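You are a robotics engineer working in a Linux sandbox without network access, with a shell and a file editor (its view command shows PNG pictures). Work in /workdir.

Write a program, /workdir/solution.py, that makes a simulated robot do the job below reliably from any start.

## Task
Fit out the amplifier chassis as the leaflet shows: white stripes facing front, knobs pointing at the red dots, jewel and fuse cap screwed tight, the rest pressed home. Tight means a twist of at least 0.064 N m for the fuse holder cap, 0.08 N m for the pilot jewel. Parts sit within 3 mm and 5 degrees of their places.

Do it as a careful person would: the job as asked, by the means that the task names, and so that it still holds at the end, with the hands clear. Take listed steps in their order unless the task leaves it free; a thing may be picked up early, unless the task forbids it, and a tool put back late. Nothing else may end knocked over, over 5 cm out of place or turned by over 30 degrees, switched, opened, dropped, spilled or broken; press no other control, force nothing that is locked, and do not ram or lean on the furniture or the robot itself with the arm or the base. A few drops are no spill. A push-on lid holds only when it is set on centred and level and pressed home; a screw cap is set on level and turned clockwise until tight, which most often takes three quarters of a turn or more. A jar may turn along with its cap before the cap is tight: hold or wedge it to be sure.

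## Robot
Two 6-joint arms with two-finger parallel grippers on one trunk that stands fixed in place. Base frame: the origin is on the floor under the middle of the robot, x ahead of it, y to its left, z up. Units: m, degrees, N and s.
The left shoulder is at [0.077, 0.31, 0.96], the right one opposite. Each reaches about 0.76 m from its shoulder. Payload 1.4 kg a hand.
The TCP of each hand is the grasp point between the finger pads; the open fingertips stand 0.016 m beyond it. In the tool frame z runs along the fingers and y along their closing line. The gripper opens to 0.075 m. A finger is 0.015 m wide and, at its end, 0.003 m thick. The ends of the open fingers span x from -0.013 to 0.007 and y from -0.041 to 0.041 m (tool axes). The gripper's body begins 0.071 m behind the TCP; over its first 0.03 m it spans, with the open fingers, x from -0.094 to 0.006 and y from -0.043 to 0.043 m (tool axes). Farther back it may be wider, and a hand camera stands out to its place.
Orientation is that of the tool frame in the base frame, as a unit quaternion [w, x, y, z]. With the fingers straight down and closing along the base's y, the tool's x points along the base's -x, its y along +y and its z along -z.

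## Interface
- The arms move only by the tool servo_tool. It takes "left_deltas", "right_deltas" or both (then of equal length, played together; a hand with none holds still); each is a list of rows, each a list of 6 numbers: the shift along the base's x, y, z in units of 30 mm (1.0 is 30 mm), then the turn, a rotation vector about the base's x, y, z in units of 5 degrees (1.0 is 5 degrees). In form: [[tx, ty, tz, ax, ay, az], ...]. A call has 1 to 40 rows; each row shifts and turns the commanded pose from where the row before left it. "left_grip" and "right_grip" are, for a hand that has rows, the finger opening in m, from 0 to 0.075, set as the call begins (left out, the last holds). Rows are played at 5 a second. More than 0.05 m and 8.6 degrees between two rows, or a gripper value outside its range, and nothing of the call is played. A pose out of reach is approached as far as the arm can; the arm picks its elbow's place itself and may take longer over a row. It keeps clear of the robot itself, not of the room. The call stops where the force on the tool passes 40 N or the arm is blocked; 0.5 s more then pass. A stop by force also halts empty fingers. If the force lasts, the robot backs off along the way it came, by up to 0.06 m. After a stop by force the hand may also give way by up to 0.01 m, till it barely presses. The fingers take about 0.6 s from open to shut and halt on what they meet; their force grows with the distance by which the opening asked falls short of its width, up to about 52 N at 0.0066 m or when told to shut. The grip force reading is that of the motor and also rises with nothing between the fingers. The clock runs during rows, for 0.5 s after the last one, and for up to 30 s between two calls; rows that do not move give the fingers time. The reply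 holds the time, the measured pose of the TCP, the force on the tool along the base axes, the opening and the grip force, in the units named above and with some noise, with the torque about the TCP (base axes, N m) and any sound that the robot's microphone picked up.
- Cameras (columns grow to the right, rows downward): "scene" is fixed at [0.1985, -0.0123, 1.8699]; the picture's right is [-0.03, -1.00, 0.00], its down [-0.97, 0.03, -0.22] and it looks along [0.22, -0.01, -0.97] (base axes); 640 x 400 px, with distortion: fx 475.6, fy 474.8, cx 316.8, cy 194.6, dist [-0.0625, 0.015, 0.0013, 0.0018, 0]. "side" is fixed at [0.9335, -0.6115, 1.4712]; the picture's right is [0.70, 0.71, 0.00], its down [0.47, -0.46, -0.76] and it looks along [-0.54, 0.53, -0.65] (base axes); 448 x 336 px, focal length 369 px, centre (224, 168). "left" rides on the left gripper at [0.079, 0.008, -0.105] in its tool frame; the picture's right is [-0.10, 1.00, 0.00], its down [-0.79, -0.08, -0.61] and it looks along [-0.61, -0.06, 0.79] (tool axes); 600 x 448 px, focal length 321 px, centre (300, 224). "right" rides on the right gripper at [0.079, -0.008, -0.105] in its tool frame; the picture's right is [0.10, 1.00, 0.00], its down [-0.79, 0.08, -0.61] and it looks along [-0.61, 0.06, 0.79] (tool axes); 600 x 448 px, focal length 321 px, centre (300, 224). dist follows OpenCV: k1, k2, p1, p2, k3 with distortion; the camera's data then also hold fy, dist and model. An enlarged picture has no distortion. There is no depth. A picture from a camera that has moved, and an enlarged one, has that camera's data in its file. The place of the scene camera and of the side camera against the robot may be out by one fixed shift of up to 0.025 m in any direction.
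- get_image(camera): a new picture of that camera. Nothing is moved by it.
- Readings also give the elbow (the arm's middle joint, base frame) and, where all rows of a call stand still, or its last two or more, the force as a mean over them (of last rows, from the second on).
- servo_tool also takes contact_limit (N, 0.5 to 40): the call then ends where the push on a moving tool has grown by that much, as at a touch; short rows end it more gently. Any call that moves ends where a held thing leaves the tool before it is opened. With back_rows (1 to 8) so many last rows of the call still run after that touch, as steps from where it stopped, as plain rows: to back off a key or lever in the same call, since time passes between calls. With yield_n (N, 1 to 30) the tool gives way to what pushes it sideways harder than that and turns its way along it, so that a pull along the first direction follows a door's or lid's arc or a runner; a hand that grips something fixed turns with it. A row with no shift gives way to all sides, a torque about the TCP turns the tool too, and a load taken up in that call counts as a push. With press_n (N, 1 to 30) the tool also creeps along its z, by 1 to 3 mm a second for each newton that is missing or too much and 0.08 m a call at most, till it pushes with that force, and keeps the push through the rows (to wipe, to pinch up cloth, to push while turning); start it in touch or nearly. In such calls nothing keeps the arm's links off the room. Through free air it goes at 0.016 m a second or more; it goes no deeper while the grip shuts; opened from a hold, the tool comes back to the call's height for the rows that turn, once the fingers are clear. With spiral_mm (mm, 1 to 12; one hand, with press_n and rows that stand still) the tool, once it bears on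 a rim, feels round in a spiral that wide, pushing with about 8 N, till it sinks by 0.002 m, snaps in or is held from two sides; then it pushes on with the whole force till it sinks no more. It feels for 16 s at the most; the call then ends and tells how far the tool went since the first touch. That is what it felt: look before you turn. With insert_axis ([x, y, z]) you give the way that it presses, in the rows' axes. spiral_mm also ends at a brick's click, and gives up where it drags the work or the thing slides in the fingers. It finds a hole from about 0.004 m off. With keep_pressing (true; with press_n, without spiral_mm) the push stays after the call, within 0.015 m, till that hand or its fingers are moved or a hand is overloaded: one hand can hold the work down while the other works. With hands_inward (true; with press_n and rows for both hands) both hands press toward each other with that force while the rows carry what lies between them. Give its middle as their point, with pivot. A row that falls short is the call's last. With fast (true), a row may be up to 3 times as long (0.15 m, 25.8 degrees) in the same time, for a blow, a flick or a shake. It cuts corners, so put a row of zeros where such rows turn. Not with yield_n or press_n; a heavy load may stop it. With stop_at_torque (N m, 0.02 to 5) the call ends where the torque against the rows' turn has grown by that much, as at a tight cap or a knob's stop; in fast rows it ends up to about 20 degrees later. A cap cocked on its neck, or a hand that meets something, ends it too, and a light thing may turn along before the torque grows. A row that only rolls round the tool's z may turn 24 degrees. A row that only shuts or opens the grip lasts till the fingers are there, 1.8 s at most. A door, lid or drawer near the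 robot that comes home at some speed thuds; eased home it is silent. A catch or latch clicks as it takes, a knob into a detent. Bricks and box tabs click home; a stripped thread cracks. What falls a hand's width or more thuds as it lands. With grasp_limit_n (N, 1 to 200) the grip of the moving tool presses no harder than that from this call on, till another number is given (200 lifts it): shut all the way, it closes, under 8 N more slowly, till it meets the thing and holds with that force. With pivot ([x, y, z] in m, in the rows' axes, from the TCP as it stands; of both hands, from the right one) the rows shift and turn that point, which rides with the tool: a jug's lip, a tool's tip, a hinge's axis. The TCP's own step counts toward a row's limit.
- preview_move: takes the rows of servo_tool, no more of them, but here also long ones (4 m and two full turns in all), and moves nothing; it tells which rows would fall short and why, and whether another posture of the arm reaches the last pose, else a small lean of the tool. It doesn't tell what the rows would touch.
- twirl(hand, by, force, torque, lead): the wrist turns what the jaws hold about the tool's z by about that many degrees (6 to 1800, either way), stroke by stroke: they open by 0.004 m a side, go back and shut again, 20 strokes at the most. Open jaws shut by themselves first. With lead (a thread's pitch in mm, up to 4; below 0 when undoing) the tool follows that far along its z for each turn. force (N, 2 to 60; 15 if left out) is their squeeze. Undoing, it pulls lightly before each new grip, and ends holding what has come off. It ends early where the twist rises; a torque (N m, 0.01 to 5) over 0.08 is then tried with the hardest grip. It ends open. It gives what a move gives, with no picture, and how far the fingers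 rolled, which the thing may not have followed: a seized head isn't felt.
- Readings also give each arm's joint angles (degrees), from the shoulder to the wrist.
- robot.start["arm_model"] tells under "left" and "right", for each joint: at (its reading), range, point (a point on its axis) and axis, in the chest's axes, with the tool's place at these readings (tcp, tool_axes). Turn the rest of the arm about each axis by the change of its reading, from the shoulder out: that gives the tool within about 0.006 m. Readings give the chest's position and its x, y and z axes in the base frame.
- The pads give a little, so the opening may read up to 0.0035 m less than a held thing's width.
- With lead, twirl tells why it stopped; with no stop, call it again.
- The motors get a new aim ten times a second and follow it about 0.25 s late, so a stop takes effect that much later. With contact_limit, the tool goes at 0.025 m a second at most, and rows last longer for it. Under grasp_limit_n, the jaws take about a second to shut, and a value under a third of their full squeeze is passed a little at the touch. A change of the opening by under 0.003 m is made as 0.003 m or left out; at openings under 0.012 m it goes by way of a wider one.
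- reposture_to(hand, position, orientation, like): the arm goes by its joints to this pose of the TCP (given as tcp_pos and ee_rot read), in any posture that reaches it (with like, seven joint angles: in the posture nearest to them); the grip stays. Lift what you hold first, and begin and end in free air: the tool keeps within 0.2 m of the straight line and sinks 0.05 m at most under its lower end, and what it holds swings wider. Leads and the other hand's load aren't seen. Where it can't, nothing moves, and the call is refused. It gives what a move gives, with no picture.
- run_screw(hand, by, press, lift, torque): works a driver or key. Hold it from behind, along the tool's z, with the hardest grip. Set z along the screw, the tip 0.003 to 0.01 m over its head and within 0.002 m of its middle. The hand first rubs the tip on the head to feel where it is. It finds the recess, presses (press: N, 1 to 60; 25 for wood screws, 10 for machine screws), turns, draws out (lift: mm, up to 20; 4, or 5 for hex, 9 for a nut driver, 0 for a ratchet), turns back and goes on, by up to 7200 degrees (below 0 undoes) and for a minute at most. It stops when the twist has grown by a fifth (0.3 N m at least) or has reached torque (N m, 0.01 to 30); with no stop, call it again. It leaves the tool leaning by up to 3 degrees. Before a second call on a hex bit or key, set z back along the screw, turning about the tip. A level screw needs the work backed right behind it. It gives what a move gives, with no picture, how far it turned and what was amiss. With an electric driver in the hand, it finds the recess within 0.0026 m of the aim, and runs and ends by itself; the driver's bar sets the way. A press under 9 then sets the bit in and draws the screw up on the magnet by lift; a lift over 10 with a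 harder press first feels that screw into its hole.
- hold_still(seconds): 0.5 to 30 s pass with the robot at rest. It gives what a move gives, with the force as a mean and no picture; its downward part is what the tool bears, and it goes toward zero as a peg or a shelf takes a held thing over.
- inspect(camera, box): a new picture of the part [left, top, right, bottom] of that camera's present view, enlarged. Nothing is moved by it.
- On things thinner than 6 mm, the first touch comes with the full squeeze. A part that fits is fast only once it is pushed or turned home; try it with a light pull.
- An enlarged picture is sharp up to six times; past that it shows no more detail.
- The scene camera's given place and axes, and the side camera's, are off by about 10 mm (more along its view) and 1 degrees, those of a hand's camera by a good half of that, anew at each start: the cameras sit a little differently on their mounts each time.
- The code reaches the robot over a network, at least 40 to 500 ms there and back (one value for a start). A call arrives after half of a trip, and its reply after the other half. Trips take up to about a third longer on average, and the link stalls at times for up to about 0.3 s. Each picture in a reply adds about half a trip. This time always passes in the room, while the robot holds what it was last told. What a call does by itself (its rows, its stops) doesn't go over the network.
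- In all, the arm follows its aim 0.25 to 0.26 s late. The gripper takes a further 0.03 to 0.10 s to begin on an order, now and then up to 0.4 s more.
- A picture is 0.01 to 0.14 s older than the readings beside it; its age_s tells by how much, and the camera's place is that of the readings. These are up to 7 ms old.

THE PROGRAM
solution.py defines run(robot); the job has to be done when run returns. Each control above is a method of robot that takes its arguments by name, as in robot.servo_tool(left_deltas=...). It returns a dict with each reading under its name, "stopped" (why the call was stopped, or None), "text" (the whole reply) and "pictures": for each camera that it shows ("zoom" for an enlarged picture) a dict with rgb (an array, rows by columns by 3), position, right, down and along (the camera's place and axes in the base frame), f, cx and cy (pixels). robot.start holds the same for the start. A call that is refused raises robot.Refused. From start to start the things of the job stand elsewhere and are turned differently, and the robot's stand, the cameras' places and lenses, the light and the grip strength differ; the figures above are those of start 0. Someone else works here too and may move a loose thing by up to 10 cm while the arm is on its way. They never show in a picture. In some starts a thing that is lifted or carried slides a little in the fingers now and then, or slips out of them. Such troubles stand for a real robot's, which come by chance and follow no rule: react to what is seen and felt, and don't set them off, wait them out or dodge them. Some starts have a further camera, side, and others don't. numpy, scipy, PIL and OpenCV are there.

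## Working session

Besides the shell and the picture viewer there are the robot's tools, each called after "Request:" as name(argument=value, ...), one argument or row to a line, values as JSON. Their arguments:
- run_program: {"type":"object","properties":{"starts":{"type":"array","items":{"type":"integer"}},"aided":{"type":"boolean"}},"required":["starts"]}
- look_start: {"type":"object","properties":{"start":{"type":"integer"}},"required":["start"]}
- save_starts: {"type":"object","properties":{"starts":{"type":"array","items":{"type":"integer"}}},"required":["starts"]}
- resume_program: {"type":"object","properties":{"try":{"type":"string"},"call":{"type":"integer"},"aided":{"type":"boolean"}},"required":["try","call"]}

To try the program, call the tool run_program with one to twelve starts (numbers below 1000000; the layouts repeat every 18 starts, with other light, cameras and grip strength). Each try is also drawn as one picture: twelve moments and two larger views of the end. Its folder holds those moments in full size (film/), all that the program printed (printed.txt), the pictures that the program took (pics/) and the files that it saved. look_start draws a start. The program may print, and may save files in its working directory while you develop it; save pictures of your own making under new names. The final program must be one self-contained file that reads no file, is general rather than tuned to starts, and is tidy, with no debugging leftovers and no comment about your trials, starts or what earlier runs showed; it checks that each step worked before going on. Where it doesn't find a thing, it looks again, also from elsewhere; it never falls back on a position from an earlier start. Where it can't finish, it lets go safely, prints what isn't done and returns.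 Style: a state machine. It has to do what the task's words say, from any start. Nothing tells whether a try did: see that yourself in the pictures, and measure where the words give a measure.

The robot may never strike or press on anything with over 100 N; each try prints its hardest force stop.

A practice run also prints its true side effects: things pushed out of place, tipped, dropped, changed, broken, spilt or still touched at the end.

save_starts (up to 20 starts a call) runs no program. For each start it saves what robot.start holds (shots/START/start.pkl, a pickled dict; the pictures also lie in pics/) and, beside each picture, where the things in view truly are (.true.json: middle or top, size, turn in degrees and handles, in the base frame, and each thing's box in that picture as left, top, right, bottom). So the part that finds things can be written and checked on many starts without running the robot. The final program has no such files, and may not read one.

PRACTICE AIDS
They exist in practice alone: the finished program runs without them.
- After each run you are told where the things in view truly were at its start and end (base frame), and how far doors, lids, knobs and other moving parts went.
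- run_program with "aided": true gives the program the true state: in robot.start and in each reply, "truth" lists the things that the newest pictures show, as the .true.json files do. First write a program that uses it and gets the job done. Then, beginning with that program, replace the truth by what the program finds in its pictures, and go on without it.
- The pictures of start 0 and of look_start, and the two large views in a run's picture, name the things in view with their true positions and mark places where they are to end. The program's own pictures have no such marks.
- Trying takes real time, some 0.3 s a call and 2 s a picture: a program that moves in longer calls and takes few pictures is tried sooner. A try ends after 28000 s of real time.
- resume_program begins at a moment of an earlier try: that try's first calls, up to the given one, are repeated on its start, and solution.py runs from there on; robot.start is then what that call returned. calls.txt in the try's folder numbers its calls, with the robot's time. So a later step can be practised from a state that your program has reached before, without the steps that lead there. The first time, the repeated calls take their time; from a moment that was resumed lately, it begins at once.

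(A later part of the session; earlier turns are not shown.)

Request:
run_program(
  starts=[29,19,25,0,22,26],
  aided=true,
)

```text
start 29: the program ran to its end; ended at 1011 s after 557 calls; force stops 0; side effects: none; picture: runs/029_start29/film.png
truly, at the start (base frame, m): mains fuse middle [0.463, -0.295, 0.761], turned -90.0 degrees; rectifier tube middle [0.583, 0.3, 0.801], turned -90.0 degrees; power tube middle [0.671, 0.213, 0.755], turned 180.0 degrees; power tube middle [0.503, 0.21, 0.791], turned -90.0 degrees; preamp tube middle [0.537, 0.376, 0.75], turned -135.0 degrees; preamp tube middle [0.468, 0.388, 0.75], turned 76.0 degrees; preamp tube middle [0.383, 0.364, 0.75], turned 100.0 degrees; tube shield middle [0.665, -0.357, 0.754], turned -138.0 degrees; tube shield middle [0.657, -0.308, 0.753], turned -86.0 degrees; tube shield middle [0.327, -0.424, 0.761], turned -142.0 degrees; can capacitor middle [0.503, 0.3, 0.786], turned -90.0 degrees; pilot bulb middle [0.463, -0.375, 0.76], turned -90.0 degrees; fuse holder cap middle [0.403, -0.315, 0.766], turned -90.0 degrees; pilot jewel middle [0.389, -0.385, 0.767], turned -115.0 degrees; pointer knob middle [0.525, -0.295, 0.765], turned -90.0 degrees; pointer knob middle [0.525, -0.355, 0.765], turned -90.0 degrees
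truly, at the end (base frame, m): rectifier tube middle [0.583, 0.3, 0.801], turned -90.0 degrees; power tube middle [0.671, 0.213, 0.755], turned 180.0 degrees; power tube middle [0.503, 0.21, 0.791], turned -90.0 degrees; preamp tube middle [0.537, 0.376, 0.75], turned -135.0 degrees; preamp tube middle [0.468, 0.388, 0.75], turned 76.0 degrees; preamp tube middle [0.383, 0.364, 0.75], turned 100.0 degrees; tube shield middle [0.665, -0.357, 0.754], turned -138.0 degrees; tube shield middle [0.657, -0.308, 0.753], turned -86.0 degrees; tube shield middle [0.327, -0.424, 0.761], turned -142.0 degrees; can capacitor middle [0.503, 0.3, 0.786], turned -90.0 degrees; pilot bulb middle [0.463, -0.375, 0.76], turned -90.0 degrees; fuse holder cap middle [0.515, 0.099, 0.813], turned 57.0 degrees; pilot jewel middle [0.388, -0.385, 0.768], turned -115.0 degrees; pointer knob middle [0.525, -0.295, 0.765], turned -90.0 degrees; pointer knob middle [0.525, -0.355, 0.765], turned -90.0 degrees; pointer knob middle [0.521, -0.398, 0.765], turned 73.0 degrees
The chassis is fitted out.

start 19: the program ran to its end; ended at 838 s after 462 calls; force stops 0; side effects: none; picture: runs/029_start19/film.png
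truly, at the start (base frame, m): mains fuse middle [0.463, -0.245, 0.761], turned -90.0 degrees; rectifier tube middle [0.611, 0.492, 0.759], turned -83.0 degrees; power tube middle [0.687, 0.291, 0.755], turned 169.0 degrees; power tube middle [0.503, 0.26, 0.791], turned -90.0 degrees; preamp tube middle [0.336, 0.335, 0.75], turned -102.0 degrees; preamp tube middle [0.486, 0.441, 0.75], turned 138.0 degrees; preamp tube middle [0.442, 0.44, 0.75], turned 171.0 degrees; tube shield middle [0.685, -0.276, 0.754], turned -159.0 degrees; tube shield middle [0.615, -0.224, 0.769], turned 2.0 degrees; tube shield middle [0.582, -0.418, 0.754], turned 9.0 degrees; can capacitor middle [0.503, 0.35, 0.786], turned -90.0 degrees; fuse holder cap middle [0.422, -0.263, 0.766], turned -90.0 degrees; pilot jewel middle [0.406, -0.334, 0.767], turned 64.0 degrees; pointer knob middle [0.525, -0.245, 0.765], turned -90.0 degrees; pointer knob middle [0.525, -0.305, 0.765], turned -90.0 degrees; pointer knob middle [0.525, -0.365, 0.765], turned -90.0 degrees
truly, at the end (base frame, m): mains fuse middle [0.517, 0.149, 0.802], turned -31.0 degrees; rectifier tube middle [0.611, 0.492, 0.759], turned -83.0 degrees; power tube middle [0.687, 0.291, 0.755], turned 169.0 degrees; power tube middle [0.503, 0.26, 0.791], turned -90.0 degrees; preamp tube middle [0.336, 0.335, 0.75], turned -102.0 degrees; preamp tube middle [0.486, 0.441, 0.75], turned 138.0 degrees; preamp tube middle [0.442, 0.44, 0.75], turned 171.0 degrees; tube shield middle [0.685, -0.276, 0.754], turned -159.0 degrees; tube shield middle [0.615, -0.224, 0.769], turned 2.0 degrees; tube shield middle [0.582, -0.418, 0.754], turned 9.0 degrees; can capacitor middle [0.503, 0.35, 0.786], turned -90.0 degrees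; fuse holder cap middle [0.422, -0.263, 0.766], turned -90.0 degrees; pilot jewel middle [0.406, -0.334, 0.768], turned 65.0 degrees; pointer knob middle [0.525, -0.245, 0.765], turned -90.0 degrees; pointer knob middle [0.525, -0.305, 0.765], turned -90.0 degrees; pointer knob middle [0.525, -0.365, 0.765], turned -90.0 degrees
The chassis is fitted out.

start 25: the program ran to its end; ended at 852 s after 473 calls; force stops 0; side effects: none; picture: runs/029_start25/film.png
truly, at the start (base frame, m): mains fuse middle [0.446, -0.205, 0.761], turned -88.0 degrees; rectifier tube middle [0.547, 0.485, 0.758], turned 176.0 degrees; power tube middle [0.674, 0.332, 0.755], turned 146.0 degrees; power tube middle [0.486, 0.305, 0.791], turned -88.0 degrees; preamp tube middle [0.4, 0.483, 0.75], turned 27.0 degrees; preamp tube middle [0.395, 0.347, 0.779], turned -88.0 degrees; preamp tube middle [0.397, 0.287, 0.779], turned -88.0 degrees; tube shield middle [0.668, -0.202, 0.753], turned 171.0 degrees; tube shield middle [0.626, -0.176, 0.763], turned 63.0 degrees; tube shield middle [0.557, -0.452, 0.754], turned -57.0 degrees; can capacitor middle [0.483, 0.395, 0.786], turned -88.0 degrees; pilot bulb middle [0.45, -0.285, 0.76], turned -88.0 degrees; fuse holder cap middle [0.398, -0.213, 0.766], turned 160.0 degrees; pilot jewel middle [0.391, -0.312, 0.772], turned -88.0 degrees; pointer knob middle [0.509, -0.202, 0.765], turned -88.0 degrees; pointer knob middle [0.496, -0.249, 0.765], turned 60.0 degrees
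truly, at the end (base frame, m): mains fuse middle [0.446, -0.205, 0.761], turned -88.0 degrees; rectifier tube middle [0.547, 0.485, 0.758], turned 176.0 degrees; power tube middle [0.674, 0.332, 0.755], turned 146.0 degrees; power tube middle [0.486, 0.305, 0.791], turned -88.0 degrees; preamp tube middle [0.4, 0.483, 0.75], turned 27.0 degrees; preamp tube middle [0.395, 0.347, 0.779], turned -88.0 degrees; preamp tube middle [0.397, 0.287, 0.779], turned -88.0 degrees; tube shield middle [0.668, -0.202, 0.753], turned 171.0 degrees; tube shield middle [0.626, -0.176, 0.763], turned 63.0 degrees; tube shield middle [0.557, -0.452, 0.754], turned -57.0 degrees; can capacitor middle [0.572, 0.175, 0.839], turned -89.0 degrees; pilot bulb middle [0.45, -0.285, 0.76], turned -88.0 degrees; fuse holder cap middle [0.398, -0.213, 0.766], turned 160.0 degrees; pilot jewel middle [0.391, -0.312, 0.772], turned -88.0 degrees; pointer knob middle [0.509, -0.202, 0.765], turned -88.0 degrees; pointer knob middle [0.496, -0.249, 0.765], turned 60.0 degrees
The chassis is fitted out.

start 0: the program ran to its end; ended at 822 s after 455 calls; force stops 0; side effects: none; picture: runs/029_start0/film.png
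truly, at the start (base frame, m): mains fuse middle [0.463, -0.195, 0.761], turned -90.0 degrees; rectifier tube middle [0.415, 0.473, 0.758], turned -171.0 degrees; power tube middle [0.681, 0.33, 0.755], turned -14.0 degrees; power tube middle [0.503, 0.31, 0.791], turned -90.0 degrees; preamp tube middle [0.413, 0.415, 0.779], turned -90.0 degrees; preamp tube middle [0.339, 0.452, 0.75], turned 62.0 degrees; preamp tube middle [0.636, 0.457, 0.75], turned 100.0 degrees; tube shield middle [0.597, -0.23, 0.77], turned -65.0 degrees; tube shield middle [0.695, -0.286, 0.754], turned 127.0 degrees; tube shield middle [0.472, -0.409, 0.754], turned 22.0 degrees; can capacitor middle [0.503, 0.4, 0.786], turned -90.0 degrees; pilot bulb middle [0.463, -0.275, 0.76], turned -90.0 degrees; fuse holder cap middle [0.388, -0.233, 0.766], turned 76.0 degrees; pilot jewel middle [0.403, -0.3, 0.772], turned -90.0 degrees; pointer knob middle [0.525, -0.195, 0.765], turned -90.0 degrees; pointer knob middle [0.525, -0.255, 0.765], turned -90.0 degrees
truly, at the end (base frame, m): rectifier tube middle [0.415, 0.473, 0.758], turned -171.0 degrees; power tube middle [0.681, 0.33, 0.755], turned -14.0 degrees; power tube middle [0.503, 0.31, 0.791], turned -90.0 degrees; preamp tube middle [0.413, 0.415, 0.779], turned -90.0 degrees; preamp tube middle [0.339, 0.452, 0.75], turned 62.0 degrees; preamp tube middle [0.636, 0.457, 0.75], turned 100.0 degrees; tube shield middle [0.597, -0.23, 0.77], turned -65.0 degrees; tube shield middle [0.695, -0.286, 0.754], turned 127.0 degrees; tube shield middle [0.472, -0.409, 0.754], turned 22.0 degrees; can capacitor middle [0.503, 0.4, 0.786], turned -90.0 degrees; pilot bulb middle [0.463, -0.275, 0.76], turned -90.0 degrees; fuse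 holder cap middle [0.388, -0.233, 0.766], turned 76.0 degrees; pilot jewel middle [0.403, -0.3, 0.772], turned -90.0 degrees; pointer knob middle [0.525, -0.195, 0.765], turned -90.0 degrees; pointer knob middle [0.526, 0.038, 0.81], turned -90.0 degrees; pointer knob middle [0.525, -0.315, 0.765], turned -90.0 degrees
The chassis is fitted out.

start 22: the program ran to its end; ended at 867 s after 453 calls; force stops 0; side effects: none; picture: runs/029_start22/film.png
truly, at the start (base frame, m): mains fuse middle [0.463, -0.195, 0.761], turned -90.0 degrees; rectifier tube middle [0.583, 0.4, 0.801], turned -90.0 degrees; power tube middle [0.68, 0.327, 0.755], turned 169.0 degrees; power tube middle [0.503, 0.31, 0.791], turned -90.0 degrees; preamp tube middle [0.356, 0.486, 0.75], turned 130.0 degrees; preamp tube middle [0.412, 0.468, 0.75], turned 61.0 degrees; preamp tube middle [0.643, 0.446, 0.75], turned -1.0 degrees; tube shield middle [0.677, -0.228, 0.754], turned 63.0 degrees; tube shield middle [0.596, -0.167, 0.769], turned -131.0 degrees; tube shield middle [0.346, -0.366, 0.754], turned -178.0 degrees; can capacitor middle [0.503, 0.4, 0.786], turned -90.0 degrees; pilot bulb middle [0.463, -0.275, 0.76], turned -90.0 degrees; fuse holder cap middle [0.403, -0.215, 0.766], turned -90.0 degrees; pilot jewel middle [0.403, -0.3, 0.772], turned -90.0 degrees; pointer knob middle [0.525, -0.195, 0.765], turned -90.0 degrees; pointer knob middle [0.525, -0.255, 0.765], turned -90.0 degrees
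truly, at the end (base frame, m): rectifier tube middle [0.583, 0.4, 0.801], turned -90.0 degrees; power tube middle [0.68, 0.327, 0.755], turned 169.0 degrees; power tube middle [0.503, 0.31, 0.791], turned -90.0 degrees; preamp tube middle [0.356, 0.486, 0.75], turned 130.0 degrees; preamp tube middle [0.412, 0.468, 0.75], turned 61.0 degrees; preamp tube middle [0.643, 0.446, 0.75], turned -1.0 degrees; tube shield middle [0.677, -0.228, 0.754], turned 63.0 degrees; tube shield middle [0.596, -0.167, 0.769], turned -131.0 degrees; tube shield middle [0.346, -0.366, 0.754], turned -178.0 degrees; can capacitor middle [0.503, 0.4, 0.786], turned -90.0 degrees; pilot bulb middle [0.523, 0.125, 0.813], turned -125.0 degrees; fuse holder cap middle [0.403, -0.215, 0.766], turned -90.0 degrees; pilot jewel middle [0.403, -0.3, 0.772], turned -90.0 degrees; pointer knob middle [0.525, -0.195, 0.765], turned -90.0 degrees; pointer knob middle [0.525, -0.255, 0.765], turned -90.0 degrees; pointer knob middle [0.525, -0.315, 0.765], turned -90.0 degrees
The chassis is fitted out.

start 26: the program ran to its end; ended at 880 s after 534 calls; force stops 14, the hardest at 54 N; side effects: ta chassis was pushed out of place; picture: runs/029_start26/film.png
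truly, at the start (base frame, m): mains fuse middle [0.463, -0.192, 0.761], turned -90.0 degrees; rectifier tube middle [0.583, 0.4, 0.801], turned -90.0 degrees; power tube middle [0.669, 0.333, 0.755], turned -36.0 degrees; power tube middle [0.503, 0.31, 0.791], turned -90.0 degrees; preamp tube middle [0.591, 0.485, 0.75], turned 127.0 degrees; preamp tube middle [0.373, 0.465, 0.75], turned 104.0 degrees; preamp tube middle [0.538, 0.488, 0.75], turned -162.0 degrees; tube shield middle [0.62, -0.206, 0.769], turned 129.0 degrees; tube shield middle [0.675, -0.247, 0.754], turned 23.0 degrees; tube shield middle [0.515, -0.412, 0.754], turned 60.0 degrees; can capacitor middle [0.503, 0.4, 0.786], turned -90.0 degrees; pilot bulb middle [0.462, -0.272, 0.76], turned -90.0 degrees; fuse holder cap middle [0.402, -0.212, 0.766], turned -90.0 degrees; pilot jewel middle [0.402, -0.297, 0.772], turned -90.0 degrees; pointer knob middle [0.525, -0.193, 0.765], turned -90.0 degrees; pointer knob middle [0.525, -0.253, 0.765], turned -90.0 degrees
truly, at the end (base frame, m): rectifier tube middle [0.583, 0.4, 0.801], turned -90.0 degrees; power tube middle [0.669, 0.333, 0.755], turned -36.0 degrees; power tube middle [0.503, 0.31, 0.791], turned -90.0 degrees; preamp tube middle [0.591, 0.485, 0.75], turned 127.0 degrees; preamp tube middle [0.373, 0.465, 0.75], turned 104.0 degrees; preamp tube middle [0.538, 0.488, 0.75], turned -162.0 degrees; tube shield middle [0.627, -0.309, 0.769], turned 123.0 degrees; tube shield middle [0.694, -0.288, 0.754], turned 115.0 degrees; tube shield middle [0.47, -0.583, 0.754], turned 74.0 degrees; can capacitor middle [0.503, 0.4, 0.786], turned -90.0 degrees; pilot bulb middle [0.46, -0.359, 0.76], turned -110.0 degrees; fuse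 holder cap middle [0.383, 0.047, 0.812], turned -5.0 degrees; pilot jewel middle [0.398, -0.365, 0.772], turned -104.0 degrees; pointer knob middle [0.541, -0.287, 0.765], turned -106.0 degrees; pointer knob middle [0.527, -0.344, 0.765], turned -101.0 degrees; pointer knob middle [0.514, -0.403, 0.765], turned -102.0 degrees
The chassis is fitted out.
```

```bash
cd /workdir; ls; ls runs | tail -20; wc -l src/*; cat dev/x_feel.py
```

```text
dev
pics
runs
shots
solution.py
src
start0
026_start25
026_start29
027_start0
027_start19
027_start22
027_start25
027_start26
027_start29
028_start0
028_start19
028_start20
028_start21
028_start22
028_start23
029_start0
029_start19
029_start22
029_start25
029_start26
029_start29
   119 src/00_head.py
   136 src/10_kin.py
   209 src/20_view.py
   105 src/30_room.py
   158 src/40_parts.py
   257 src/45_sight.py
   306 src/50_robot.py
   199 src/55_bench.py
   152 src/58_hold.py
   195 src/60_plan.py
   429 src/70_job.py
  2265 total
ONLY={29:[10,13],26:[10,13],19:[10],25:[11],0:[14],22:[9]}
_seat=Job.seat
def pattern(v):
    a=np.arange(30)*np.pi/3
    if v==0: return 0,np.r_[0,0,np.linspace(2,5.5,30)*np.cos(a),0,0],np.r_[0,0,np.linspace(1,4.5,30)*np.sin(a),0,0],np.r_[0,.5,np.ones(32)]*1.5
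    if v==2: return 7,np.r_[0,0,np.linspace(2.5,6,30)*np.cos(a),0,0],np.r_[0,0,np.linspace(1.5,5,30)*np.sin(a),0,0],np.r_[0,.5,np.ones(32)]*2
    return (7 if v==1 else 12),np.r_[-4,-4,-4,np.linspace(-3,5,20),3],np.r_[0,0,0,[3.5,3.5,-3.5,-3.5]*5,0],np.r_[-1.5,0,.5,np.ones(21)]*2
def seat(self):
    if self.socket is not self.bench.sockets[-1]: return _seat(self)
    hold, socket, seat = self.hold, self.socket, self.plan[1]
    arm, hover = hold.arm, shift(z=socket.rim - socket.free + HOVER)
    arm.move(hold.angles(hover @ seat), self.obstacles(arm), hold.load)
    side = unit(arm.tool[:3, 1] * (1, 1, 0))
    side *= np.sign(side @ (self.other(arm).model.base - seat)[:3, 3])
    points = carry(hold.pose, [(0, 0, z) for z in np.linspace(0, socket.kind.length, 6)])
    observer = self.vantage([self.other(arm)], points, unit(side + .45 * UP), (.22, .42))
    self.take_bearings(observer)
    rng=np.random.default_rng(1)
    hollow=socket.kind in (CAP,JEWEL,KNOB,SHIELD)
    for n in range(12):
        self.study_held(observer)
        err=rng.normal(size=2)*MM*.8
        for v in range(4):
            seat = plan_release(hold, socket, self.bench.solids())
            rim=shift(z=socket.rim - socket.free) @ seat
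            out,across=hold.axes(rim)
            tilt,a,b,force=pattern(v)
            m=out if hollow else -out      # the top leans toward the robot
            start=shift(*out*err[0]+across*err[1])@rim
            lean=advance(start,np.r_[0,0,0,-across*tilt*DEG])
            arm.move(hold.angles(shift(z=HOVER)@lean),[])
            def where(): 
                p=hold.pose[:3,3]-rim[:3,3]; return (np.array([p@out,p@across,p[2]])/MM).round(1)
            try:
                hold.slack=arm.approach(lean@hold.tool,-UP,(.013,.007,.0035))
                w0=where()
                hold.bear(shift(*(MM*(np.outer(a,m)+np.outer(b,across))).T)@lean,np.outer(force,-UP))
                w1=where()
                places = MM * (np.outer([2, -2, 2, -2, 2,-2, 0, 0], across) - np.outer([.5, 1, 1.5, 2, 2.5, 2.5,2.5,2.5], UP))
                back=np.outer([1,.8,.6,.4,.2,0,0,0],np.r_[0,0,0,-across*tilt*DEG])
                hold.bear(advance(frame(rim[:3, :3], hold.pose[:3, 3] + places),back), -UP*2)
                trace('X',n,v,(err/MM).round(1),w0,w1,where())
            except Trouble as e: trace('X',n,v,(err/MM).round(1),'trouble',e)
            arm.glide(shift(z=socket.rim+HOVER+.004-hold.pose[2,3])@arm.tool)
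            if hold.pose[2,3]<socket.rim+.008: trace('stuck',where()); arm.glide(shift(z=.025)@arm.tool)
    return _seat(self)
Job.seat=seat
```

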